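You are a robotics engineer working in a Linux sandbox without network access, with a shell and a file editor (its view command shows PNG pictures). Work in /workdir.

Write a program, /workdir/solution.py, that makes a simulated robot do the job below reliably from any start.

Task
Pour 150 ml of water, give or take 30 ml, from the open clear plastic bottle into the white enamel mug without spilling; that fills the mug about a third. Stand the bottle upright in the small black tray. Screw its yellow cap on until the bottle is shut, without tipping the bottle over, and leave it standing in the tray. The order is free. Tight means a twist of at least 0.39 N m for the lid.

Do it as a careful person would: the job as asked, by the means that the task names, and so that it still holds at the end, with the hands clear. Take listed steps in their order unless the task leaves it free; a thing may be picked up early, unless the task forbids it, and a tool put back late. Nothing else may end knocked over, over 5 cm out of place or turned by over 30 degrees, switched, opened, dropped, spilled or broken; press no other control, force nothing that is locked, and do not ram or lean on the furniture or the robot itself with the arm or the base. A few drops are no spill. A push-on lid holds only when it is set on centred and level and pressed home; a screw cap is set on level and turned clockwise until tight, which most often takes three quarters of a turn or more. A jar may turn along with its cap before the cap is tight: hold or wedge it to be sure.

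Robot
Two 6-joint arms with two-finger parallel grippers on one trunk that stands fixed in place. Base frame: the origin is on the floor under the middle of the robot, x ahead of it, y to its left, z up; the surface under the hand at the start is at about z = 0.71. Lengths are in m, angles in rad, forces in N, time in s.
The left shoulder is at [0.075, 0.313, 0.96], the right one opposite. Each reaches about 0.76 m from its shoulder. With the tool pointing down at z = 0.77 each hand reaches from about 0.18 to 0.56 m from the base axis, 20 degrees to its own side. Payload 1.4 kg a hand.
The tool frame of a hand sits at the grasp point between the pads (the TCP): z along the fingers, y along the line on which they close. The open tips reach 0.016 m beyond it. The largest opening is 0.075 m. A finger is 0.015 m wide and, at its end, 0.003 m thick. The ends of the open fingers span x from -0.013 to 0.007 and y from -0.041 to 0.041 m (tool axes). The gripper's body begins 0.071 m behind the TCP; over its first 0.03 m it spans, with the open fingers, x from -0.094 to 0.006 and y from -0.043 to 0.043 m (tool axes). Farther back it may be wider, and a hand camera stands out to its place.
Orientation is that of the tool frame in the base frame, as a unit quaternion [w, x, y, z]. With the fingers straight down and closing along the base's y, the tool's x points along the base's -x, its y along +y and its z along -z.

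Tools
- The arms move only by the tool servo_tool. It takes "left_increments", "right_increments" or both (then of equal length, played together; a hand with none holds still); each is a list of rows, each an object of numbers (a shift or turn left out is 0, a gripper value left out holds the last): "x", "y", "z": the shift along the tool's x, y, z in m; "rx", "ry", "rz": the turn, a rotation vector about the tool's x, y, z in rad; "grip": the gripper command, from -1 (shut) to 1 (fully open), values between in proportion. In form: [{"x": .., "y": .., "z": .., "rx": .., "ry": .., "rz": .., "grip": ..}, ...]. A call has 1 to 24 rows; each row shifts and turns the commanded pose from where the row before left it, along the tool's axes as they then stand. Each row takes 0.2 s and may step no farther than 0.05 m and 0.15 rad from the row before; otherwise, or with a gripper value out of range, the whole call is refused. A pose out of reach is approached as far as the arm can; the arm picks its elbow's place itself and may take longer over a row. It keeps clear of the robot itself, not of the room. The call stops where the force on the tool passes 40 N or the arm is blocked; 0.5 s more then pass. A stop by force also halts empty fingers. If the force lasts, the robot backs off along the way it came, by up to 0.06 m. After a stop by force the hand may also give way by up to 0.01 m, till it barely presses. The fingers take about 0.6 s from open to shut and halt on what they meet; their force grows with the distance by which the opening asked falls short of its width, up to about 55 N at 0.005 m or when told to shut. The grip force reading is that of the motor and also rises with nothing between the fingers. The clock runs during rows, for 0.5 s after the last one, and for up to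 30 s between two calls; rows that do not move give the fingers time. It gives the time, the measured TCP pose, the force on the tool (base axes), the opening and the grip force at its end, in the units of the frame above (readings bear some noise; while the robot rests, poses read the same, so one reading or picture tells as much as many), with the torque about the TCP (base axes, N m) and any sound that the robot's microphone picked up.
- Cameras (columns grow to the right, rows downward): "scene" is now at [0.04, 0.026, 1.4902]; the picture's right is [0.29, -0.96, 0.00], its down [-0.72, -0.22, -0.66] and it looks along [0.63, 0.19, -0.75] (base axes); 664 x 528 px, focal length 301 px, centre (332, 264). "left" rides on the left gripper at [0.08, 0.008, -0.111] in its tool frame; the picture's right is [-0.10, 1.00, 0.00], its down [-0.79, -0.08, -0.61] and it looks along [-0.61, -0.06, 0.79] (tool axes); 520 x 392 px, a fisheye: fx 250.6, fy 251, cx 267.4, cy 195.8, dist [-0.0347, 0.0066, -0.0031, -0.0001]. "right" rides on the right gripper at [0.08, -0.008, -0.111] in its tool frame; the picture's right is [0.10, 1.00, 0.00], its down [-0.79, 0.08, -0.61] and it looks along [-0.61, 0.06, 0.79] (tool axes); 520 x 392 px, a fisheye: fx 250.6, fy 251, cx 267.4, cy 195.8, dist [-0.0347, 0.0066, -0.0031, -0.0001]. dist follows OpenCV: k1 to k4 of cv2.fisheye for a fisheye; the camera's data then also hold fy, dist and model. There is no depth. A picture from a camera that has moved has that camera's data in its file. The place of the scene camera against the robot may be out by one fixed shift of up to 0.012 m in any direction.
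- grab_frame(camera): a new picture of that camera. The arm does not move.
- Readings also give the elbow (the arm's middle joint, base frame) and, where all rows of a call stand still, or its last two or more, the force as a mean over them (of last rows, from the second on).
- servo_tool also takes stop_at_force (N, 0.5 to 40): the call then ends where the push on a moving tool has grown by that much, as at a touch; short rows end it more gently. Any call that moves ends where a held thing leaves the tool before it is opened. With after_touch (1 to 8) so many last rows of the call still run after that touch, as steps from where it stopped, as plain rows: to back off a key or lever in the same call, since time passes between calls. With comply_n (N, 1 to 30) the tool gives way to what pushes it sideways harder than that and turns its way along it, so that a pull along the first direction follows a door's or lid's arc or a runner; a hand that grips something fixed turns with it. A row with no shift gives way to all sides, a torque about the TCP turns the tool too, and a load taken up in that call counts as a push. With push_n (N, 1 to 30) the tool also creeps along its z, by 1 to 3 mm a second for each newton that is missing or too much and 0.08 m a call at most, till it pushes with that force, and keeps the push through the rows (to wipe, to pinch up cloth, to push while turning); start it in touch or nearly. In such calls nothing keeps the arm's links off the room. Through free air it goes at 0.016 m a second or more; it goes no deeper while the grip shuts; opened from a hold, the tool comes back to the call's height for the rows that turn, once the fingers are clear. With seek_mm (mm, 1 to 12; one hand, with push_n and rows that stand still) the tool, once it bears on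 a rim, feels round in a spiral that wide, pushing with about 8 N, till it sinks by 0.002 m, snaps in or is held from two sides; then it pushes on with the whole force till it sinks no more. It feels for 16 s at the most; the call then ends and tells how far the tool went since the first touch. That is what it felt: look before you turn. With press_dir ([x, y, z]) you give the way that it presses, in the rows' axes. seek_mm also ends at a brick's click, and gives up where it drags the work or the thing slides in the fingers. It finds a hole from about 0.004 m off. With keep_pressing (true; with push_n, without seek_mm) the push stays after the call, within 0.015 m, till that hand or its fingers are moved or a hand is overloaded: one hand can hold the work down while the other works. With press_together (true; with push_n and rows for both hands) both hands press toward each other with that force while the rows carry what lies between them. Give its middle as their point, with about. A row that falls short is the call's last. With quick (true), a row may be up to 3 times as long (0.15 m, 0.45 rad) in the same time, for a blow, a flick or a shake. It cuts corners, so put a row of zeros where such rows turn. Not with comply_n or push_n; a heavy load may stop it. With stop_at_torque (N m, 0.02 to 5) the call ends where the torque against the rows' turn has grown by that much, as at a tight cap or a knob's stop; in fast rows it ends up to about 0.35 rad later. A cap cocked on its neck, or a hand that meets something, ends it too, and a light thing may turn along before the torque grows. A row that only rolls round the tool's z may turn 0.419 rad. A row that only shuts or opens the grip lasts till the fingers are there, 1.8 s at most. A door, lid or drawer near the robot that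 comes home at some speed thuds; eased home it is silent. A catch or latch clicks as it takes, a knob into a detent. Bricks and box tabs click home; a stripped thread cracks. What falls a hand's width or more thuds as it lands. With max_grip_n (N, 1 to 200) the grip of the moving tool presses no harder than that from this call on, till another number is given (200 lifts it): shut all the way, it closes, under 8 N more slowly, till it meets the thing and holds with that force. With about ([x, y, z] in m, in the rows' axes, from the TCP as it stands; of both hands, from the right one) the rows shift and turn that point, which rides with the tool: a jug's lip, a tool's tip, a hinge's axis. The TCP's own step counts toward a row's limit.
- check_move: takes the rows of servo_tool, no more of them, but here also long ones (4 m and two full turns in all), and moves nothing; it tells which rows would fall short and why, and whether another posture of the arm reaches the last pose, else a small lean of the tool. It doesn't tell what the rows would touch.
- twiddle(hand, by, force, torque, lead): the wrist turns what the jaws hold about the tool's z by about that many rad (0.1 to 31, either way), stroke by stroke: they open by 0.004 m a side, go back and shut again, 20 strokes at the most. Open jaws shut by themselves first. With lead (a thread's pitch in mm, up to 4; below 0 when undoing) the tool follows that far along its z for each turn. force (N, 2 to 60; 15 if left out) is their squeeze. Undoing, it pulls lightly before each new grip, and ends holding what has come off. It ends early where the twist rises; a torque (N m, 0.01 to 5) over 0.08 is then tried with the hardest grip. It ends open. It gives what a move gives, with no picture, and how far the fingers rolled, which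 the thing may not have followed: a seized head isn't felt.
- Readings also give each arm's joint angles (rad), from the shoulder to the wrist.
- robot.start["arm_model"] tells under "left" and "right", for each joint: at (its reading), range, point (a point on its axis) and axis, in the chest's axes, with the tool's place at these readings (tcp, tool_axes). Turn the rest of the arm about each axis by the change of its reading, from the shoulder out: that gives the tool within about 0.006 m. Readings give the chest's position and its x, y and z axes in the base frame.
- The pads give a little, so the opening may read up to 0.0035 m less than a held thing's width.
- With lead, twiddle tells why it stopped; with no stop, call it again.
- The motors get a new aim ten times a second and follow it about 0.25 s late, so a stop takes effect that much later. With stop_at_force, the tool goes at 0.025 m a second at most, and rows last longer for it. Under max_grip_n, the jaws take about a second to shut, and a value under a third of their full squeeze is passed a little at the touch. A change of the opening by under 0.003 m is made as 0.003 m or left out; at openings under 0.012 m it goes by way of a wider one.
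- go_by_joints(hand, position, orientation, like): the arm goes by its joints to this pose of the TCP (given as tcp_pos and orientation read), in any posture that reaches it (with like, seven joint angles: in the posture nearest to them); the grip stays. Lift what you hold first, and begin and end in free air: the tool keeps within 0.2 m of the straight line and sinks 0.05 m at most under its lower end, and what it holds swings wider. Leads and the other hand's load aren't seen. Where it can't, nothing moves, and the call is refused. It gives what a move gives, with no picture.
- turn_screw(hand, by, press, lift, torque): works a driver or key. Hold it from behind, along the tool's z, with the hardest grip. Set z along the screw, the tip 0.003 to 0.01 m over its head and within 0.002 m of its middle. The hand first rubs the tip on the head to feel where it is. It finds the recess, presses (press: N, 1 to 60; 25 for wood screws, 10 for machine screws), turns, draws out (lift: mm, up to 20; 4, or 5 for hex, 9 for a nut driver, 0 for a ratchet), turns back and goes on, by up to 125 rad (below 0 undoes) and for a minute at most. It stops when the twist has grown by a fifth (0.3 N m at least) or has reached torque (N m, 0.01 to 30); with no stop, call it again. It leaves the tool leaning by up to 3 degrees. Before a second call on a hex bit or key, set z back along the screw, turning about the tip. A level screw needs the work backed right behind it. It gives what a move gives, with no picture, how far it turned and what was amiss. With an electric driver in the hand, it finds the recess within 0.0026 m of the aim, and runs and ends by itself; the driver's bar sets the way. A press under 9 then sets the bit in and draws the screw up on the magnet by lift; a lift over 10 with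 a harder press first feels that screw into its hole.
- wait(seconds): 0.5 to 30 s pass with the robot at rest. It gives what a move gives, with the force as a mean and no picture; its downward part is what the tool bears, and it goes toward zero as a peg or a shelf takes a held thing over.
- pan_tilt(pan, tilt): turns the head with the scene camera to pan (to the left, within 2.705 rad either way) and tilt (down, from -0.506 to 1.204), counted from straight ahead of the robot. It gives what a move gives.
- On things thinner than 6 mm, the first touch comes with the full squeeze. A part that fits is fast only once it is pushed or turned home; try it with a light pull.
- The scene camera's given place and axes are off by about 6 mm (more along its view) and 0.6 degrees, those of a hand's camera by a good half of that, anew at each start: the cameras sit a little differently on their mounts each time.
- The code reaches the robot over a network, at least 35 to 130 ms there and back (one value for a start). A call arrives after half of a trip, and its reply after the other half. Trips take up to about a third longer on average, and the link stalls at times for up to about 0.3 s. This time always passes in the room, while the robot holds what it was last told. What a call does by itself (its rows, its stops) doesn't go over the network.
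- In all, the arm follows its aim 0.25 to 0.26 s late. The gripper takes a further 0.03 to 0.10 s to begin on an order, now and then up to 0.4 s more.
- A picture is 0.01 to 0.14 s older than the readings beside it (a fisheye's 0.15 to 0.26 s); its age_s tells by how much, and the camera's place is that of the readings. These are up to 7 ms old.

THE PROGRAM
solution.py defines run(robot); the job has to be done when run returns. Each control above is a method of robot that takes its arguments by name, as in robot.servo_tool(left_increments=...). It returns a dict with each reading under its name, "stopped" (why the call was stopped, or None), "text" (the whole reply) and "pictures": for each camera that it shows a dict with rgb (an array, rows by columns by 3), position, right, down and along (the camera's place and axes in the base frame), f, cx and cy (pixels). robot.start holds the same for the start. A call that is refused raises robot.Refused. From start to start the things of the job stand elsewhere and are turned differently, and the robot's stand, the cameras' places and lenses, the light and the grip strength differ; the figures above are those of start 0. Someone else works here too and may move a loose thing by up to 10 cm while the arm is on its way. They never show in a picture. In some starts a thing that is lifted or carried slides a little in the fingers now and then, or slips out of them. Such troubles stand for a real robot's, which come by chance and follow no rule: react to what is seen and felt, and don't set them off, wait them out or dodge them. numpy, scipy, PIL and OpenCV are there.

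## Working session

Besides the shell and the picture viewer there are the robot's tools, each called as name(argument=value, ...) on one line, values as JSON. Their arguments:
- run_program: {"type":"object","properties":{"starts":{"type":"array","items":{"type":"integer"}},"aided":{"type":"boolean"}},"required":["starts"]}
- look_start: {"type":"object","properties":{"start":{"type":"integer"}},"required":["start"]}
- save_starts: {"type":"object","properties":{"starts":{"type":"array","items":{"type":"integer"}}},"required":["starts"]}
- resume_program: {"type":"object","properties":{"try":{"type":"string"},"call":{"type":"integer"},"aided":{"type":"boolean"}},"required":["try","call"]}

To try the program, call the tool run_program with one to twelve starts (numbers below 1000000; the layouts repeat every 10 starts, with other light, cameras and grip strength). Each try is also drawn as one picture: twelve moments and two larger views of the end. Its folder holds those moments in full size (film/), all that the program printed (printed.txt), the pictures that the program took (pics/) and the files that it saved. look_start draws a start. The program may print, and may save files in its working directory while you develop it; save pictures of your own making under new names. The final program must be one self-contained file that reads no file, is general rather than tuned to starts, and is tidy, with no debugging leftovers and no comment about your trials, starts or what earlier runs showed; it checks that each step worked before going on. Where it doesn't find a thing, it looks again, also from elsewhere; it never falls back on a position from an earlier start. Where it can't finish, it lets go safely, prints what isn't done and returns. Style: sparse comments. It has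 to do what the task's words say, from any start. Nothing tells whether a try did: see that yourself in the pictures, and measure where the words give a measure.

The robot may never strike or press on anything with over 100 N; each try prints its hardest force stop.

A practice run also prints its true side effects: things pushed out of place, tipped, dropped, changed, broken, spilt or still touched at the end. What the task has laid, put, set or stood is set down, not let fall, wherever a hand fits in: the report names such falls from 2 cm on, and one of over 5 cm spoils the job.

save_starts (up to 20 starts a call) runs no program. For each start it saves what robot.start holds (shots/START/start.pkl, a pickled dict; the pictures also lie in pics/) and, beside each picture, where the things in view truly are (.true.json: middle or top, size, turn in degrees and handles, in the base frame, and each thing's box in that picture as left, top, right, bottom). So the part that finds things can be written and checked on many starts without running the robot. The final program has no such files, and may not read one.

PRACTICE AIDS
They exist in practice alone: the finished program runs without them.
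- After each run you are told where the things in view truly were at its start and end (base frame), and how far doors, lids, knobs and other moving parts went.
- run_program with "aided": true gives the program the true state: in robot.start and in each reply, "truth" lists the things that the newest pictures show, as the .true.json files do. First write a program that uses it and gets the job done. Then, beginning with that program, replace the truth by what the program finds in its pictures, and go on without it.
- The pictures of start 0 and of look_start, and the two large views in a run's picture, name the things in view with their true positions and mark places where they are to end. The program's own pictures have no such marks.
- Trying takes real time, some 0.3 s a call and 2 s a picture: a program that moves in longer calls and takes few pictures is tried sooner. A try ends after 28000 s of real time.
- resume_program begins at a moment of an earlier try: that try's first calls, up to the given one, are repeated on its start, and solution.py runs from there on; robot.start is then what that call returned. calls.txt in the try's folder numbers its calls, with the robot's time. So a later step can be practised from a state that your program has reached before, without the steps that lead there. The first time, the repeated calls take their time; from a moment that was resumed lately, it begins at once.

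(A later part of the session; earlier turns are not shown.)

```bash
cd /workdir; cat dev/job.py
```

```text
WANTED_ML, TIGHT = 150.0, 0.5
BOTTLE_GRIP, CAP_GRIP, CAP_OPEN = 30, 40, CAP_OPENING / 0.0375 - 1
FULL_WEIGHT, RING_RANGE_BIAS = 4.8, 0.003
ML_PER_DEGREE = ((50, 64, 68, 72, 76, 80, 84, 92, 98), (2.0, 3.0, 4.5, 7.5, 13.0, 19.0, 23.0, 20.0, 10.0))


class Rig(Planner):
    """The robot, what its hands hold and where the things are."""

    def __init__(self, robot):
        super().__init__()
        self.robot, self.state = robot, dict(robot.start)
        self.arms = Arm(self, 'left'), Arm(self, 'right')
        self.holder = self.capper = None
        self.cap_on, self.doubted = False, set()

    def call(self, name, **arguments):
        reply = getattr(self.robot, name)(**arguments)
        self.state.update(reply)
        return reply

    def other(self, arm):
        return self.arms[arm is self.arms[0]]

    def obstacles(self, arm):
        other = self.other(arm)
        return np.r_[other.balls(), bottle_balls(other.tool @ other.held)] if other is self.holder else other.balls()

    def travel(self, arm, t, grip=None):
        skip = ('bottle',) * bool(self.holder and self.holder.weight) + ('cap',) * bool(self.capper or self.cap_on)
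        arm.move(*self.route(arm, t, arm.opening, skip=skip, others=self.obstacles(arm)), speed=0.24, rate=0.72, grip=grip)

    def park(self, arm):
        home = pose([0.33, -0.4 * arm.inward, 1.02], tool_axes(0, 50 * DEG))
        if gap(arm.tool, home)[0] > 0.05:
            self.travel(arm, home, grip=None if arm is self.capper else 1)

    def withdraw(self, arm, grip=1):
        """Opens the hand and draws it straight back."""
        arm.relax()
        arm.grip(grip)
        arm.held, arm.load_point = None, np.zeros(3)
        self.holder, self.capper = (None if a is arm else a for a in (self.holder, self.capper))
        arm.move(arm.tool @ pose([0, 0, -0.06]), speed=0.08)
        arm.move(shifted(arm.goal, 0.05 * (UP - heading(yaw_of(arm.goal)))))

    def shape(self, name):
        return 'capped ' + name if self.cap_on and name in ('bottle', 'ring') else name

    def survey(self, *names):
        """Finds things with the head's camera, and with the hands' cameras if it can't."""
        missing = list(names)
        for arm in self.arms:
            if arm is not self.holder:
                self.park(arm)
        for view in self.overviews():
            for name in list(missing):
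                place = scan(view.without(self.screens(name, view.eye)), self.shape(name), self.things.get(name))
                if place is not None:
                    self.things[name] = place
                    missing.remove(name)
            if not missing:
                break
        else:
            raise Trouble('cannot find the ' + ' or the '.join(missing))
        if 'bottle' in names and self.in_tray():
            self.things['bottle'] = shifted(self.things['bottle'], TRAY_FLOOR * UP)

    def screens(self, name, eye):
        """Balls round what may hide this thing or be taken for it."""
        balls = [ball for arm in self.arms for ball in arm.balls() if np.linalg.norm(ball[:3] - eye) > 0.3]
        if name == 'cap':
            balls += [np.r_[apply(self.things[other], height * UP), radius]
                      for other, height, radius in (('bottle', RING_HEIGHT, 0.028), ('mug', 0.04, 0.04)) if other in self.things]
        elif name != 'bottle' and 'bottle' in self.things:
            balls += list(bottle_balls(self.things['bottle']))
        return np.array(balls)

    def head_view(self):
        return View(self.call('grab_frame', camera='scene')['pictures']['scene'])

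    def overviews(self):
        for pan, tilt in ((0.05, 0.9), (-0.1, 1.0)):
            self.call('pan_tilt', pan=pan, tilt=tilt)
            yield self.head_view()
        for spread in (0.45, 0.0, 0.85):
            for arm in self.arms:
                if arm is not self.holder:
                    yaw = arm.inward * spread
                    self.travel(arm, pose(arm.base + 0.44 * heading(yaw) + 0.06 * UP, tool_axes(yaw, 62 * DEG)))
                    view = arm.look()
                    self.park(arm)
                    yield view

    def in_tray(self):
        offset = apply(inverse(self.things['tray']), self.things['bottle'][:3, 3])[:2]
        return (np.abs(offset) < np.array(TRAY_HALF) - BOTTLE_RADIUS + 0.012).all()

    def see(self, arm, name, guess, spread, lean):
        place = find(arm.look(), self.shape(name), guess, spread, lean)
        if place is None:
            raise Trouble(f'the {arm.side} camera does not see the {name} where it should be')
        return place

    def align(self, arm, name, spread):
        """Makes the arm's readings agree with where the thing is known to stand."""
        known, pivot = self.things[name], SHAPES[name][1]
        try:
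            seen = self.see(arm, name, known, spread, 0.06)
            seen = arm.align(seen, pivot, apply(known, pivot * UP), upright=name == 'bottle')
            if np.hypot(*(arm.base - arm.read_base)[:2]) > 0.04 and name not in self.doubted:
                self.doubted.add(name)
                raise Trouble(f'the {name} seems to have been moved')
        except Trouble:
            arm.shift_base(arm.read_base - arm.base)
            raise
        return seen


class Carrying(Rig):
    """Takes the bottle up, carries it and stands it in the tray."""
    bottle_weight, taken_from = FULL_WEIGHT, None

    def look_round(self, *more):
        if self.holder:
            self.hold_aside()
            self.survey('tray', 'mug', *more)
            self.sight_neck(0.04)
        else:
            self.survey('bottle', 'tray', 'mug', *more)

    def grip_bottle(self, arm, yaw):
        def stand_off(back, up):
            return before_bottle(bottle, yaw, back, up)

        bottle = self.things['bottle']
        self.travel(arm, max((stand_off(back, 0.06) for back in (0.16, 0.135, 0.11)), key=lambda t: min(self.ease(arm, [t]), 0.015)), grip=1)
        self.align(arm, 'bottle', 0.04)
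        try:
            arm.move(stand_off(0.075, 0.01), speed=0.12)
            self.align(arm, 'bottle', 0.015)
            arm.move(stand_off(0.045, 0), speed=0.06)
            arm.settle(arm.goal)
            arm.move(stand_off(0, 0), speed=0.05)
            for _ in range(2):
                bottle = headed(self.see(arm, 'label', bottle, 0.008, 0.015), yaw)
                far, turned = gap(arm.tool, stand_off(0, 0))
                if far < 0.003 and turned < 0.04:
                    break
                arm.settle(stand_off(0, 0))
            arm.grip(-1, max_grip_n=BOTTLE_GRIP)
            tell(arm, 'gripped')  #D
            if not 0.053 < arm.opening < 0.068:
                raise Trouble('the fingers did not close on the bottle')
        except Trouble:
            self.withdraw(arm)
            raise
        arm.held = inverse(arm.tool) @ bottle
        arm.held[1, 3] -= apply(arm.held, GRIP_HEIGHT * UP)[1]
        arm.load_point = apply(arm.held, 0.075 * UP)
        self.holder, self.taken_from = arm, self.things['bottle']

    def measure_bottle(self, view):
        """Gives how far the bottle has slid in the fingers."""
        arm = self.holder
        if arm.opening < 0.05:
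            raise Trouble('the bottle has left the fingers')
        if not any(arm.see_held(view, 'held bottle', spread, 0.08) for spread in (0.012, 0.025)):
            return np.inf
        arm.load_point = apply(arm.held, 0.075 * UP)
        note('    in hand', inverse(arm.held)[:3, 3] * 1000, turn_vector((arm.held @ GRIP_ON_BOTTLE)[:3, :3]) / DEG)  #D
        return gap(inverse(arm.held), GRIP_ON_BOTTLE)[0]

    def lift_bottle(self):
        arm = self.holder
        try:
            arm.move(arm.tool, weight=0.85 * self.bottle_weight, ramp=3.0)
            arm.move(shifted(arm.goal, 0.03 * UP), speed=0.06, track=False)
            if self.measure_bottle(arm.look()) > 0.012:
                raise Trouble('the bottle slid in the fingers')
        except Trouble:
            self.set_down(self.taken_from[2, 3])
            raise
        inward = -heading(arm.bearing(arm.goal[:3, 3]))
        arm.move(shifted(arm.tool, 0.02 * UP), speed=0.06)
        rise = TABLE + CARRY_HEIGHT - (arm.goal @ arm.held)[2, 3]
        arm.move(shifted(arm.goal, rise * UP), shifted(arm.goal, rise * UP + 0.03 * inward), speed=0.1)
        self.bottle_weight = arm.borne()
        tell(arm, 'lifted')  #D

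    def set_down(self, floor, within=np.inf):
        arm = self.holder
        if arm.weight:
            arm.move(shifted(arm.tool, min(0.0, floor - (arm.tool @ arm.held)[2, 3]) * UP), speed=0.02)
            tell(arm, 'touch')  #D
            if (arm.tool @ arm.held)[2, 3] > floor + within:
                self.measure_bottle(arm.look())
            if (arm.tool @ arm.held)[2, 3] > floor + within:
                arm.move(shifted(arm.goal, 0.06 * UP), speed=0.05, track=False)
                arm.shift_base(arm.read_base - arm.base)
                raise Trouble('the bottle meets something above the floor of the tray')
            arm.relax(ramp=2.0)
            arm.relax()
        tell(arm, 'down')  #D
        self.things['bottle'] = pose((arm.tool @ arm.held)[:3, 3] * [1, 1, 0] + floor * UP)
        self.withdraw(arm)

    def carry(self, *places, **options):
        arm = self.holder
        arm.move(*[place @ inverse(arm.held) for place in places], **options)

    def carry_upright(self, foot, yaw, lean=0.0):
        arm = self.holder
        now = arm.tool @ arm.held
        here = pose(now[:3, 3], turn(yaw_of(now) * UP))
        there, rise = pose(foot, turn(yaw * UP) @ turn([0, lean, 0])), foot[2] - now[2, 3]
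        if gap(now, there)[0] > 0.015:
            self.carry(*[shifted(here, rise * UP)] * int(rise > 0.015), there, speed=0.12, rate=0.5)

    def hold_aside(self):
        """Holds the bottle out of the way, leaning so that the head's camera sees its neck."""
        arm = self.holder
        self.park(self.other(arm))
        self.carry_upright(arm.base * [1, 1, 0] + 0.42 * heading(0.2 * arm.inward) + (TABLE + 0.13) * UP, 0.4 * arm.inward, -0.15)
        self.measure_bottle(arm.look())
        self.things['bottle'] = arm.tool @ arm.held

    def sight_neck(self, spread):
        """Makes the holding arm's readings agree with the head's camera."""
        arm = self.holder
        felt = arm.tool @ arm.held
        ring = find(self.head_view(), self.shape('ring'), felt, [spread, spread, 0.001], 0.01)
        if ring is not None:
            arm.align(felt, RING_HEIGHT, apply(ring, RING_HEIGHT * UP))

    def stand_bottle(self):
        """Sets the held bottle down in the tray, guided by the head's camera."""
        arm = self.holder
        self.look_round()
        tray = shifted(self.things['tray'], TRAY_FLOOR * UP)
        yaw = self.bottle_grip(arm, tray, self.bottle_weight)[1]
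        self.carry_upright(tray[:3, 3] + CARRY_HEIGHT * UP, yaw)
        self.measure_bottle(arm.look())
        self.sight_neck(0.02)
        for height, speed in ((0.05, 0.06), (0.01, 0.03)):
            self.carry(pose(tray[:3, 3] + height * UP, turn(yaw * UP)), speed=speed)
            tell(arm, 'over tray')  #D
        self.set_down(tray[2, 3], 0.016)

    def take_bottle(self, arm):
        if self.holder is self.other(arm):
            self.stand_bottle()
            self.look_round()
        if not self.holder:
            self.grip_bottle(arm, self.bottle_grip(arm, self.things['bottle'], self.bottle_weight)[1])
            self.lift_bottle()

    def put_bottle_in_tray(self):
        for _ in range(3):
            if self.holder:
                self.stand_bottle()
            self.look_round()
            if self.in_tray():
                return
            free = [arm for arm in self.arms if arm is not self.capper]
            self.take_bottle(max(free, key=lambda arm: self.bottle_grip(arm, self.things['bottle'], self.bottle_weight)))
        raise Trouble('the bottle does not stay in the tray')


class Pouring(Carrying):
    """One hand tilts the bottle by small steps while the other hand's camera watches the level in the mug."""
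    gauge, volume, tilt, flowing_at = None, 0.0, 0.0, 0.0

    def fill_mug(self):
        self.look_round()
        grips = {arm: 0.03 if arm is self.holder else self.bottle_grip(arm, self.things['bottle'], self.bottle_weight)[0] for arm in self.arms}
        pours = {arm: self.pour(arm, self.bottle_weight)[0] - 0.01 * (arm in self.doubted) for arm in self.arms}
        note('plans', [(a.side, round(grips[a], 3), round(pours[a], 3)) for a in self.arms])  #D
        arm = max(self.arms, key=lambda a: max(min(grips[a], pours[a]), pours[a] - 0.012))
        if grips[arm] < min(0.008, grips[self.other(arm)]):
            self.take_bottle(self.other(arm))
        self.take_bottle(arm)
        watcher, yaw = self.other(arm), self.pour(arm, self.bottle_weight)[1]
        self.park(watcher)
        self.carry_upright(pouring(self.things['mug'][:3, 3], yaw, arm.inward, 0)[:3, 3], yaw)
        if self.measure_bottle(arm.look()) > 0.015:
            self.stand_bottle()
            raise Trouble('the bottle has slid too far to pour')
        self.travel(watcher, self.view_of_mug(watcher, arm, yaw))
        self.pour_water(arm, watcher, yaw)
        if self.volume < WANTED_ML - 15:
            raise Trouble('there is too little water in the mug')

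    def pour_water(self, arm, watcher, yaw):
        def tilt_to(tilt, **options):
            tilts = np.linspace(self.tilt, tilt, int(abs(tilt - self.tilt) / 8) + 2)[1:]
            self.tilt = tilt
            self.carry(*[pouring(mug[:3, 3], yaw, arm.inward, t * DEG) for t in tilts], **options)

        def watch(at_rest=True):
            view = watcher.look(at_rest)
            still = find(view, 'mug', watched, 0.008, 0.02)
            if still is None or gap(still, headed(watched, yaw_of(still)))[0] > 0.012:
                raise Trouble('the mug is no longer where it was')
            poured(arm, mug, self, arm.inward)  #D
            return view, still

        mug = self.things['mug']
        watched = self.see(watcher, 'mug', mug, 0.04, 0.06)
        try:
            seen = None
            for tilt in (46, 56):
                tilt_to(tilt, speed=0.1, rate=0.4)
                view = arm.look()
                self.measure_bottle(view)
                seen = find(view, 'mug', mug, 0.04 if seen is None else 0.015, 0.06)
                if seen is not None:
                    mug = turned_about(seen, apply(arm.tool @ arm.held, BOTTLE_HEIGHT * UP), np.cross(seen[:3, 2], UP))
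            if seen is None:
                raise Trouble('cannot see the mug beside the bottle')
            reach = joints_for(arm.base, pouring(mug[:3, 3], yaw, arm.inward, 85 * DEG) @ inverse(arm.held))[1]
            note('reach', reach)  #D
            if reach < 0.007 and arm not in self.doubted:
                self.doubted.add(arm)
                raise Trouble(f'the mug is rather far for the {arm.side} arm')
            self.gauge = self.gauge or Gauge(*watch())
            self.meter(tilt_to, watch)
            tilt_to(self.tilt - 12, speed=0.1, rate=0.5)
            self.volume = self.gauge.read(*watch()) or self.volume
            note('final volume', self.volume)  #D
        finally:
            tilt_to(0, speed=0.12, rate=0.4)
        self.bottle_weight = arm.borne()

    def meter(self, tilt_to, watch):
        arm, loads, rise, seen = self.holder, [], 0.0, 0.0
        if self.volume:
            tilt_to(max(self.tilt, self.flowing_at - 5), speed=0.05, rate=0.3)
        while self.volume + 1.2 * rise < WANTED_ML and self.tilt < 100:
            step = np.clip(0.2 * (WANTED_ML + 10 - self.volume) - 0.5 * rise, 2.0, 12.0)
            astray = gap(arm.tool, arm.goal)[0] > 0.007
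            tilt_to(self.tilt + min(5.0, step / np.interp(self.tilt, *ML_PER_DEGREE)), speed=0.05, rate=0.3, track=astray)
            loads.append(arm.borne())
            if len(loads) % 4 == 0:
                self.measure_bottle(arm.look(False))
            last, seen_before, seen = self.volume, seen, self.gauge.read(*watch(False))
            lost = 102 * (np.mean(loads[:8]) - np.mean(loads[-6:]))
            if seen and (seen > last - 20 or seen_before and abs(seen - seen_before) < 20):
                self.volume = seen
            elif last > 40 or lost > 130:
                self.volume = max(last + step, 110 * (lost > 130))
            rise = np.clip(self.volume - last, 0, 15)
            self.flowing_at = self.tilt
            note('      volume', round(self.volume), 'seen', round(seen), 'step', round(step, 1), 'lost', round(lost))  #D


class Capping(Carrying):
    """One hand holds the bottle in the tray while the other sets the cap on and screws it down."""
    screwed, cap_grasp, screwer, neck = 0.0, None, None, None

    def fetch_cap(self):
        self.look_round('cap')
        standing, self.things['bottle'] = self.things['bottle'], shifted(self.things['tray'], TRAY_FLOOR * UP)
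        plans = [(self.cap_grip(arm, ('bottle',) * aside)[0] - aside * (0.002 if self.holder is self.other(arm) else 0.008), k, aside)
                 for k, arm in enumerate(self.arms) for aside in (False, True)]
        note('cap plans', [(round(float(p[0]), 3), *p[1:]) for p in plans])  #D
        _, k, aside = max(plans)
        arm, self.things['bottle'] = self.arms[k], standing
        if aside and self.holder is not self.other(arm):
            self.take_bottle(self.other(arm))
            self.look_round('cap')
        elif self.holder and not aside:
            self.stand_bottle()
            self.look_round('cap')
        self.pick_cap(arm, ('bottle',) * aside)

    def pick_cap(self, arm, skip):
        def stand_off(back):
            return pose(cap[:3, 3], turn(yaw * UP)) @ grip_on_cap(pitch) @ pose([0, 0, -back])

        cap = self.things['cap']
        for spread in (0.04, 0.02):
            ease, yaw, pitch = self.cap_grip(arm, skip)
            note('cap grip', ease, yaw / DEG, pitch / DEG)  #D
            self.travel(arm, shifted(stand_off(0.12), 0.02 * UP), grip=CAP_OPEN)
            self.align(arm, 'cap', spread)
        arm.held = self.cap_grasp = inverse(grip_on_cap(pitch))
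        try:
            for back, spread in ((0.04, 0.012), (0.015, 0.006)):
                arm.move(stand_off(back), speed=0.08)
                seen = find(arm.look(), 'cap', pose(cap[:3, 3]), spread, 0.04)
                cap = cap if seen is None else seen
            arm.move(stand_off(0), speed=0.03)
            self.pinch_cap(arm, arm.goal)
            arm.move(arm.tool @ pose([0, 0, -0.025]), speed=0.05)
            if not self.measure_cap(arm, arm.look(), 0.012, 0.08) or gap(arm.held, self.cap_grasp)[0] > 0.006:
                arm.move(arm.goal @ pose([0, 0, 0.025]), speed=0.03)
                raise Trouble('the cap does not sit well in the fingers')
        except Trouble:
            self.withdraw(arm, CAP_OPEN)
            raise
        self.capper = self.screwer = arm
        arm.move(arm.goal @ pose([0, 0, -0.095]), speed=0.1)

    def pinch_cap(self, arm, t):
        arm.settle(t, 0.0035, 5)
        if gap(arm.tool, t)[0] > 0.006:
            raise Trouble('the fingers do not get to the cap')
        arm.grip(-1, max_grip_n=CAP_GRIP)
        tell(arm, 'cap gripped')  #D
        if not 0.026 < arm.opening < 0.035:
            raise Trouble('the fingers did not close on the cap')

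    def measure_cap(self, arm, view, spread, lean):
        if arm.opening < 0.026:
            raise Trouble('the cap has left the fingers')
        seen = arm.see_held(view, 'cap', spread, lean)
        note('    cap in hand', seen, (inverse(self.cap_grasp) @ arm.held)[:3, 3] * 1000, turn_vector((inverse(self.cap_grasp) @ arm.held)[:3, :3]) / DEG)  #D
        return seen

    def put_cap_down(self):
        arm = self.capper
        spots = self.things['cap'][:3, 3] + grid([0, -0.04], [0, -0.05, 0.05], [0])
        poses = [pose(spot, turn((arm.bearing(spot) + offset) * UP)) @ inverse(arm.held) for spot in spots for offset in spaced(1.0, 11)]
        t = max(poses, key=lambda t: self.ease(arm, [t, t @ pose([0, 0, -0.1])], CAP_OPENING, skip=('cap',), others=self.obstacles(arm)))
        self.travel(arm, shifted(t @ pose([0, 0, -0.08]), 0.02 * UP))
        arm.move(shifted(t, 0.02 * UP), speed=0.08)
        arm.move(shifted(t, -0.012 * UP), speed=0.03)
        self.withdraw(arm, CAP_OPEN)

    def close_bottle(self):
        if not self.capper and not self.cap_on:
            self.fetch_cap()
        self.put_bottle_in_tray()
        arm, holder, bottle = self.screwer, self.other(self.screwer), self.things['bottle']
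        arm.held = arm.held if self.capper else self.cap_grasp
        ease, hold_yaw, yaw, stroke = self.screwing(holder, arm)
        note('screwing', ease, hold_yaw / DEG, yaw / DEG, stroke / DEG)  #D
        stand_off = shifted(headed(bottle, yaw), 0.255 * UP - 0.11 * heading(yaw)) @ inverse(arm.held)
        self.travel(arm, stand_off, grip=None if self.capper else CAP_OPEN)
        self.align(arm, 'bottle', 0.04)
        arm.move(stand_off, speed=0.1)
        self.align(arm, 'bottle', 0.012)
        if self.capper and not self.measure_cap(arm, arm.look(), 0.012, 0.15):
            self.put_cap_down()
            raise Trouble('the cap has slid in the fingers')
        self.grip_bottle(holder, hold_yaw)
        try:
            if self.cap_on:
                self.neck = bottle
                arm.move(self.on_neck(yaw) @ pose([0, 0, -0.045]), speed=0.08)
                self.sight_ring(arm, 0.012)
                arm.move(self.on_neck(yaw), speed=0.04)
                self.grip_on_neck(arm, yaw)
            else:
                self.seat_cap(arm, bottle, yaw)
            self.tighten(arm, yaw, stroke)
        finally:
            if self.cap_on:
                self.withdraw(arm, CAP_OPEN)
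            else:
                arm.move(turned_about(shifted(arm.tool, 0.025 * UP), bottle[:3, 3], 0.3 * UP), stand_off, speed=0.06, weight=0.0)
            self.park(arm)
            self.withdraw(holder)
            self.park(holder)

    def seat_cap(self, arm, bottle, yaw):
        """Sets the cap on the neck and turns it until it sinks into the thread."""
        def over(height, turned=0.0):
            return shifted(headed(bottle, yaw + turned), height * UP + trim) @ inverse(arm.held)

        def miss():
            view = arm.look()
            self.measure_cap(arm, view, 0.002, 0.015)
            ring = find(view, 'ring', bottle, 0.008, 0.01)
            if ring is None:
                raise Trouble('cannot see the cap over the neck')
            offset = apply(ring, RING_HEIGHT * UP) - RING_RANGE_BIAS * heading(yaw_of(arm.tool)) - (arm.tool @ arm.held)[:3, 3]
            seated(arm, offset * [1, 1, 0], RING_HEIGHT - offset[2], yaw)  #D
            return offset * [1, 1, 0], RING_HEIGHT - offset[2]

        trim = np.zeros(3)
        arm.move(over(0.24), speed=0.08)
        offset, height = miss()
        bottle = pose((arm.tool @ arm.held)[:3, 3] + offset - height * UP)
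        for nudge in np.outer([0, -0.002, 0.002, 0, -0.004, 0.004], heading(yaw)):
            for _ in range(4):
                arm.bias = np.zeros(6)
                arm.move(over(0.232, 0.25), speed=0.06, track=False)
                arm.move(over(0.219), speed=0.03, rate=0.4, track=False)
                offset, height = miss()
                off_centre = np.linalg.norm(offset + nudge)
                trim = trim + (offset + nudge) * (0.5 if off_centre < 0.001 else 0.9) - 0.7 * (height - 0.219) * UP
                if off_centre < 0.0013:
                    break
            arm.move(over(0.211, -0.05), speed=0.02, track=False, weight=-2.5)
            for turned in (0.3, 0.48, 0.65):
                arm.move(over(0.209, -turned), rate=0.4, track=False)
                offset, height = miss()
                if height < BOTTLE_HEIGHT - 0.0035:
                    self.cap_on, self.screwed, self.neck = True, turned, pose((arm.tool @ arm.held)[:3, 3] - CAP_SEAT * UP)
                    return
                trim = trim + np.clip(offset + nudge, -0.003, 0.003)
            arm.move(over(0.232, -turned), speed=0.04, weight=0.0, track=False)
        raise Trouble('the cap does not find the thread')

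    def on_neck(self, yaw):
        return shifted(headed(self.neck, yaw), (CAP_SEAT - 0.001) * UP) @ inverse(self.cap_grasp)

    def sight_ring(self, arm, spread):
        ring = find(arm.look(), 'ring', self.neck, spread, 0.02)
        if ring is not None:
            self.neck = pose(apply(ring, RING_HEIGHT * UP) - RING_HEIGHT * UP)

    def grip_on_neck(self, arm, yaw):
        self.sight_ring(arm, 0.007)
        arm.held = self.cap_grasp
        self.pinch_cap(arm, self.on_neck(yaw))
        arm.move(arm.tool, weight=-1.0, track=False)

    def twist_cap(self, arm, angle, **options):
        end, centre = arm.goal, (arm.goal @ arm.held)[:3, 3]
        arm.move(*[turned_about(end, centre, a * UP) for a in np.linspace(0, angle, int(abs(angle) / 0.18) + 2)[1:]], track=False, **options)

    def regrip_cap(self, arm, yaw):
        arm.move(arm.tool, weight=0.0, track=False)
        arm.grip(CAP_OPEN)
        yaws = np.linspace(yaw_of(arm.goal), yaw, 8)[1:]
        arm.bias = np.zeros(6)
        arm.move(*[self.on_neck(a) for a in yaws], rate=0.7, track=False)
        self.grip_on_neck(arm, yaw)

    def tighten(self, arm, yaw, stroke):
        running = []
        while self.screwed < 4 * np.pi:
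            turned, twist = yaw - yaw_of(arm.goal), arm.read('wrist_torque')[2]
            excess = twist - min(np.median(running) if len(running) > 2 else np.inf, 0.2)
            screwed(arm, self.other(arm), self.screwed, twist, excess)  #D
            if excess > TIGHT and self.screwed > 2.2:
                return
            if excess > TIGHT:
                self.take_cap_off(arm, yaw, stroke)
                raise Trouble('the cap went on crooked')
            if excess < 0.1 and turned > 0.1:
                running.append(twist)
            step = 0.175 if excess < 0.12 else 0.06
            if turned + step > stroke + (0.02 if excess < 0.12 else 0.2):
                self.regrip_cap(arm, yaw)
            self.twist_cap(arm, -step, rate=0.45)
            self.screwed += step
        raise Trouble('the cap does not get tight')

    def take_cap_off(self, arm, yaw, stroke):
        while True:
            turned = yaw - yaw_of(arm.goal)
            self.twist_cap(arm, turned, rate=0.45, weight=0.0)
            self.screwed -= turned
            if self.screwed < -0.5:
                break
            self.regrip_cap(arm, yaw - stroke)
        self.cap_on, self.capper = False, arm


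class Job(Pouring, Capping):
    def attempt(self, step, tries=10):
        for _ in range(tries):
            try:
                self.let_go_of_lost_things()
                step()
                return True
            except (Trouble, self.robot.Refused) as trouble:
                print(f'Trouble: {trouble}.')
                note('TROUBLE', trouble)  #D
        return False

    def let_go_of_lost_things(self):
        if self.capper and self.capper.opening < 0.026:
            self.withdraw(self.capper, CAP_OPEN)
        if self.holder and (self.holder.opening < 0.05 or not self.holder.weight):
            self.withdraw(self.holder)

    def free_hands(self):
        if self.holder and not self.attempt(self.stand_bottle, 2):
            self.carry_upright(self.taken_from[:3, 3] + CARRY_HEIGHT * UP, self.holder.bearing(self.taken_from[:3, 3]))
            self.set_down(self.taken_from[2, 3])
        if self.capper:
            self.put_cap_down()
        for arm in self.arms:
            self.park(arm)


def run(robot):
    job = Job(robot)
    steps = (('pour the water', job.fill_mug), ('screw the cap on', job.close_bottle),
             ('stand the bottle in the tray', job.put_bottle_in_tray))
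    for k, (_, step) in enumerate(steps):
        if not job.attempt(step):
            job.attempt(job.free_hands, 2)
            print('Not done: ' + '; '.join(name for name, _ in steps[k:]) + '.')
            return
    print(f'Done: about {job.volume:.0f} ml are in the mug and the shut bottle stands in the tray.')
```

```bash
cd /workdir; for s in 73 77 74; do echo == $s; grep "seat \|INJECT\|TROUBLE\|screwing" runs/036_start$s/log.txt | cut -c1-140; done; grep screwing runs/036_start70/log.txt; cat dev/seats.py; python3 dev/seats.py runs/034* runs/035*
```

```text
== 73
[42s c27 p4] TROUBLE the left arm stopped in row 3 (left hand): the held thing left the tool; the commanded pose is now the measured one
[212s c177 p62] screwing 0.047043951023931954 49.90877469136075 -20.941902166834712 59.99999999999999
[225s c185 p65] INJECT cap slid
[236s c192 p65] TROUBLE the cap has slid in the fingers
[272s c216 p72] screwing 0.046293951023931953 58.49982264938892 -11.322130164366774 59.99999999999999
[305s c240 p79] seat [-10.28   7.38] h 244.1 z 975.4 ('true', array([-9.41,  6.27]), 245, 2, 0)
[309s c244 p80] seat [ 2.51 -0.53] h 216.8 z 947.3 ('true', array([ 1.18, -0.78]), 217, 2, 0)
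[313s c248 p81] seat [-0.27  1.02] h 217.0 z 948.3 ('true', array([-0.2 ,  0.98]), 218, 3, 0)
[317s c252 p82] seat [ 0.02 -0.13] h 206.3 z 936.3 ('true', array([-0.78, -1.18]), 206, 1, 1)
[334s c267 p83] INJECT crooked
[378s c293 p85] TROUBLE the cap went on crooked
[379s c295 p86] screwing 0.047043951023931954 50.565973140621836 -20.0071787310026 59.99999999999999
[416s c322 p94] seat [-7.53  5.61] h 242.1 z 974.2 ('true', array([-3.59,  4.01]), 244, 2, 0)
[420s c326 p95] seat [ 2.73 -0.23] h 216.9 z 948.3 ('true', array([ 4.79, -1.45]), 217, 2, 0)
[423s c330 p96] seat [-0.82  0.51] h 218.2 z 949.8 ('true', array([ 1.28, -0.6 ]), 219, 2, 0)
[427s c334 p97] seat [ 0.22 -3.61] h 212.5 z 942.4 ('true', array([ 1.71, -4.7 ]), 213, 2, 0)
[430s c337 p98] seat [-2.43 -2.11] h 211.7 z 941.8 ('true', array([ 0.77, -5.04]), 213, 2, 0)
[432s c340 p99] seat [-1.12 -0.04] h 211.8 z 941.8 ('true', array([ 1.37, -3.76]), 213, 2, 0)
[438s c345 p100] seat [4.26 5.14] h 217.7 z 949.2 ('true', array([4.95, 3.93]), 218, 2, 0)
[442s c349 p101] seat [ 1.23 -0.65] h 218.8 z 950.6 ('true', array([ 2.56, -1.2 ]), 219, 2, 0)
[445s c353 p102] seat [ 2.18 -2.37] h 211.9 z 942.3 ('true', array([ 5.47, -3.33]), 213, 2, 0)
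[448s c356 p103] seat [ 3.56 -3.28] h 212.7 z 942.0 ('true', array([ 4.87, -4.61]), 213, 2, 0)
[450s c359 p104] seat [0.14 0.92] h 212.2 z 941.9 ('true', array([ 2.56, -1.2 ]), 213, 2, 0)
[456s c364 p105] seat [3.32 4.86] h 218.7 z 950.0 ('true', array([4.61, 4.87]), 219, 1, 0)
[460s c368 p106] seat [-1.95  0.15] h 219.6 z 951.1 ('true', array([0., 0.]), 220, 2, 0)
[463s c372 p107] seat [-1.19 -1.62] h 212.3 z 942.3 ('true', array([ 1.03, -2.82]), 213, 2, 0)
[466s c375 p108] seat [-2.71 -1.36] h 212.3 z 941.9 ('true', array([-0.85, -3.5 ]), 213, 2, 0)
[468s c378 p109] seat [-3.19 -0.33] h 212.4 z 941.3 ('true', array([-1.54, -1.62]), 213, 2, 0)
[474s c383 p110] seat [-2.39  4.28] h 218.1 z 949.9 ('true', array([-0.43,  4.1 ]), 219, 2, 0)
[478s c387 p111] seat [ 1.21 -0.24] h 219.3 z 951.2 ('true', array([ 2.56, -1.2 ]), 220, 2, 0)
[482s c391 p112] seat [ 0.15 -2.33] h 211.6 z 942.3 ('true', array([ 3.59, -4.01]), 213, 2, 0)
[484s c394 p113] seat [-1.12 -1.81] h 211.2 z 942.1 ('true', array([ 2.99, -5.3 ]), 213, 2, 0)
[487s c397 p114] seat [ 1.57 -2.08] h 212.6 z 941.7 ('true', array([ 2.65, -4.36]), 213, 2, 0)
[493s c402 p115] seat [0.33 6.67] h 217.7 z 949.4 ('true', array([1.71, 7.01]), 218, 2, 0)
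[496s c406 p116] seat [ 4.79 -0.16] h 220.3 z 951.5 ('true', array([ 5.38, -0.17]), 220, 2, 0)
[500s c410 p117] seat [ 4.23 -2.39] h 212.4 z 942.5 ('true', array([ 5.81, -4.27]), 213, 2, 0)
[503s c413 p118] seat [ 3.46 -2.71] h 212.4 z 942.2 ('true', array([ 5.21, -5.55]), 213, 2, 0)
[505s c416 p119] seat [ 4.08 -2.2 ] h 212.7 z 942.2 ('true', array([ 4.87, -4.61]), 213, 2, 0)
[511s c421 p120] seat [2.35 8.3 ] h 218.8 z 951.0 ('true', array([4.87, 7.09]), 220, 2, 0)
[515s c425 p121] seat [-1.64 -0.28] h 220.1 z 951.6 ('true', array([ 0.34, -0.94]), 220, 2, 0)
[519s c429 p122] seat [-5.23  0.56] h 219.0 z 950.8 ('true', array([-3.16, -0.09]), 219, 2, 0)
[522s c433 p123] seat [-3.23  0.04] h 218.8 z 950.1 ('true', array([-2.22,  0.26]), 219, 2, 0)
[526s c437 p124] seat [-4.11  1.16] h 204.5 z 936.1 ('true', array([-0.26, -2.22]), 206, 1, 1)
== 77
[240s c208 p73] screwing 0.047043951023931954 51.862713427609016 -18.88877941669025 59.99999999999999
[252s c216 p76] INJECT cap slid
[263s c223 p76] TROUBLE the cap has slid in the fingers
[298s c247 p83] screwing 0.046293951023931953 60.45417346410068 -8.718357442951362 59.99999999999999
[331s c271 p90] seat [-3.13  2.89] h 242.2 z 976.9 ('true', array([-0.45,  2.97]), 244, 0, 0)
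[334s c275 p91] seat [2.6  0.87] h 217.4 z 951.4 ('true', array([3.8 , 1.59]), 218, 1, 0)
[338s c279 p92] seat [-0.2 -0.8] h 219.5 z 953.7 ('true', array([ 1.14, -0.84]), 221, 1, 0)
[342s c283 p93] seat [-2.21 -1.19] h 212.0 z 945.2 ('true', array([-0.84, -1.14]), 213, 1, 0)
[344s c286 p94] seat [0.25 0.29] h 208.8 z 941.5 ('true', array([ 2.13, -0.69]), 209, 1, 0)
[361s c301 p95] INJECT crooked
[407s c327 p97] TROUBLE the cap went on crooked
[408s c329 p98] screwing 0.047043951023931954 52.39514208211965 -18.420827573443976 59.99999999999999
[441s c352 p105] seat [-9.24  1.77] h 242.3 z 971.8 ('true', array([-5.69,  1.27]), 243, 2, 1)
[445s c356 p106] seat [0.88 0.17] h 216.2 z 945.9 ('true', array([ 3.16, -0.  ]), 216, 2, 1)
[448s c360 p107] seat [ 1.17 -2.62] h 212.7 z 940.8 ('true', array([ 3.16, -3.16]), 213, 1, 0)
[451s c363 p108] seat [-1.78 -2.12] h 212.4 z 940.5 ('true', array([ 1.26, -3.8 ]), 213, 1, 0)
[453s c366 p109] seat [-1.88 -0.08] h 212.0 z 940.1 ('true', array([ 0.95, -2.85]), 213, 1, 0)
[459s c371 p110] seat [4.86 4.21] h 218.4 z 948.0 ('true', array([6.33, 3.16]), 219, 2, 0)
[462s c375 p111] seat [2.08 2.13] h 218.5 z 948.3 ('true', array([4.74, 1.58]), 219, 2, 0)
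[466s c379 p112] seat [ 0.99 -0.07] h 218.7 z 948.4 ('true', array([ 2.53, -1.27]), 219, 2, 0)
[470s c383 p113] seat [-0.18 -3.36] h 212.9 z 940.4 ('true', array([ 0.32, -4.11]), 213, 1, 0)
[472s c386 p114] seat [ 0.31 -2.28] h 212.6 z 940.5 ('true', array([ 2.53, -4.43]), 213, 1, 0)
[474s c389 p115] seat [3.24 0.59] h 212.2 z 940.1 ('true', array([ 6.01, -2.22]), 213, 1, 0)
[480s c394 p116] seat [5.9  4.36] h 220.2 z 950.0 ('true', array([6.96, 4.43]), 220, 2, 0)
[484s c398 p117] seat [-2.46  1.33] h 218.3 z 948.0 ('true', array([-0.63,  1.9 ]), 218, 2, 0)
[487s c402 p118] seat [-3.53 -0.11] h 217.9 z 947.9 ('true', array([-1.9 , -0.63]), 218, 2, 0)
[491s c406 p119] seat [-0.83 -0.05] h 219.7 z 949.6 ('true', array([ 1.26, -0.63]), 220, 2, 0)
[495s c410 p120] seat [-0.64  0.06] h 206.3 z 934.4 ('true', array([ 0.32, -0.95]), 206, 1, 1)
== 74
[246s c197 p71] screwing 0.046293951023931953 -57.45917694349825 73.54127224546262 59.99999999999999
[258s c205 p74] INJECT cap slid
[273s c212 p74] TROUBLE the cap has slid in the fingers
[310s c236 p81] screwing 0.046293951023931953 -57.451325437297044 74.67380338913378 59.99999999999999
[350s c267 p89] seat [-4.75  1.62] h 243.1 z 974.8 ('true', array([-4.39,  0.87]), 242, 1, 0)
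[354s c271 p90] seat [1.35 1.09] h 214.0 z 946.5 ('true', array([0.96, 0.26]), 213, 2, 0)
[359s c275 p91] seat [0.27 0.54] h 217.4 z 950.0 ('true', array([-1.23,  0.7 ]), 217, 2, 0)
[363s c279 p92] seat [ 0.98 -0.34] h 206.9 z 938.4 ('true', array([ 0.26, -0.96]), 206, 0, 0)
[383s c295 p93] INJECT crooked
[430s c321 p95] TROUBLE the cap went on crooked
[431s c323 p96] screwing 0.046647542079266 -57.66177678605643 66.54143839876326 59.99999999999999
[467s c349 p103] seat [-7.12  2.45] h 244.0 z 975.0 ('true', array([-7.89,  3.12]), 243, 3, 0)
[471s c353 p104] seat [0.92 0.86] h 215.7 z 947.5 ('true', array([0.52, 1.32]), 215, 3, 0)
[475s c357 p105] seat [-0.48  0.43] h 206.1 z 937.2 ('true', array([-0.4 ,  0.92]), 206, 0, 0)
[175s c156 p61] screwing 0.04114508012772406 61.20669843534812 -11.286089582109867 59.99999999999999
[238s c195 p71] screwing 0.023393319966198946 44.02052997446348 -18.403179356630105 40.0
[479s c394 p115] screwing 0.042717877655607306 62.499252129574245 -9.63773488593889 59.99999999999999
import re,sys,glob,numpy as np
np.set_printoptions(precision=1,suppress=True,linewidth=200)
for d in sys.argv[1:]:
    R=[]
    for l in open(d+'/log.txt'):
        if '] seat ' in l and 'true' in l:
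            n=[float(x) for x in re.findall(r'-?\d+\.?\d*',l.split('] seat')[1])]; R.append(n[:9])
    if not R: continue
    R=np.array(R); hover=(R[:,6]>215)&(R[:,6]<225); b=R[:,:2]-R[:,4:6]
    first=np.flatnonzero(R[:,6]<215.5)
    k=first[0] if len(first) else -1
    side=[l.split('cap gripped ')[1][:5] for l in open(d+'/log.txt') if 'cap gripped' in l][0]
    print(d.split('/')[-1][:12].ljust(12),side,'n',len(R),'bias240',b[0],'bias218',b[hover].mean(0) if hover.any() else '', 'before',R[k-1,4:6],'pressed',R[k,4:7],'bias',b[k],'tilt',R[k-1,7])
034_start36  left  n 3 bias240 [-1.5  0.4] bias218 [-1.1  0. ] before [ 1. -1.] pressed [  1.   0. 206.] bias [-3.6  1.1] tilt 1.0
034_start38  left  n 3 bias240 [-0.2 -0.2] bias218  before [-1.3  0.7] pressed [ -0.7  -1.3 213. ] bias [0.1 0.3] tilt 1.0
034_start41  left  n 4 bias240 [-0.6 -0.6] bias218 [-0.1 -0. ] before [-2.  2.] pressed [  1.   0. 215.] bias [ 1.8 -0.9] tilt 1.0
034_start46  left  n 4 bias240 [ 1.9 -0.3] bias218 [-1.  -0.1] before [2. 1.] pressed [  1.   0. 206.] bias [-2.1  0.4] tilt 3.0
034_start54  right n 3 bias240 [0.4 0.3] bias218  before [-9.2  0.8] pressed [  0.   0. 214.] bias [-0.1 -0.1] tilt 4.0
034_start56  left  n 3 bias240 [ 1.3 -0.1] bias218  before [0. 0.] pressed [  0.   0. 215.] bias [0.6 0.3] tilt 4.0
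035_start60  left  n 15 bias240 [-3.3 -0.3] bias218 [-2.6 -0.2] before [1.9 0.5] pressed [  4.1   0.1 215. ] bias [-2.  -0.8] tilt 2.0
035_start61  left  n 4 bias240 [-4.8 -0.1] bias218 [-1.9  0.1] before [11.2  6.8] pressed [  5.    1.9 215. ] bias [-1.2  0.1] tilt 4.0
035_start62  left  n 3 bias240 [ 1.7 -0.6] bias218  before [-6.7  0.1] pressed [ -0.4   0.9 214. ] bias [ 1.3 -0.8] tilt 2.0
035_start65  right n 6 bias240 [-0.5 -0.5] bias218 [ 0.3 -0.4] before [-4.3 -3.2] pressed [  0.2   3.2 213. ] bias [0.6 0.4] tilt 1.0
035_start67  left  n 35 bias240 [-2.5 -0. ] bias218 [-2.1  0. ] before [1.9 0.7] pressed [  4.2  -2.7 213. ] bias [-3.3  1. ] tilt 3.0
035_start69  left  n 8 bias240 [-2.5  0.5] bias218  before [2.6 3.4] pressed [ -2.9  -1.4 212. ] bias [-1.6 -0. ] tilt 2.0
```

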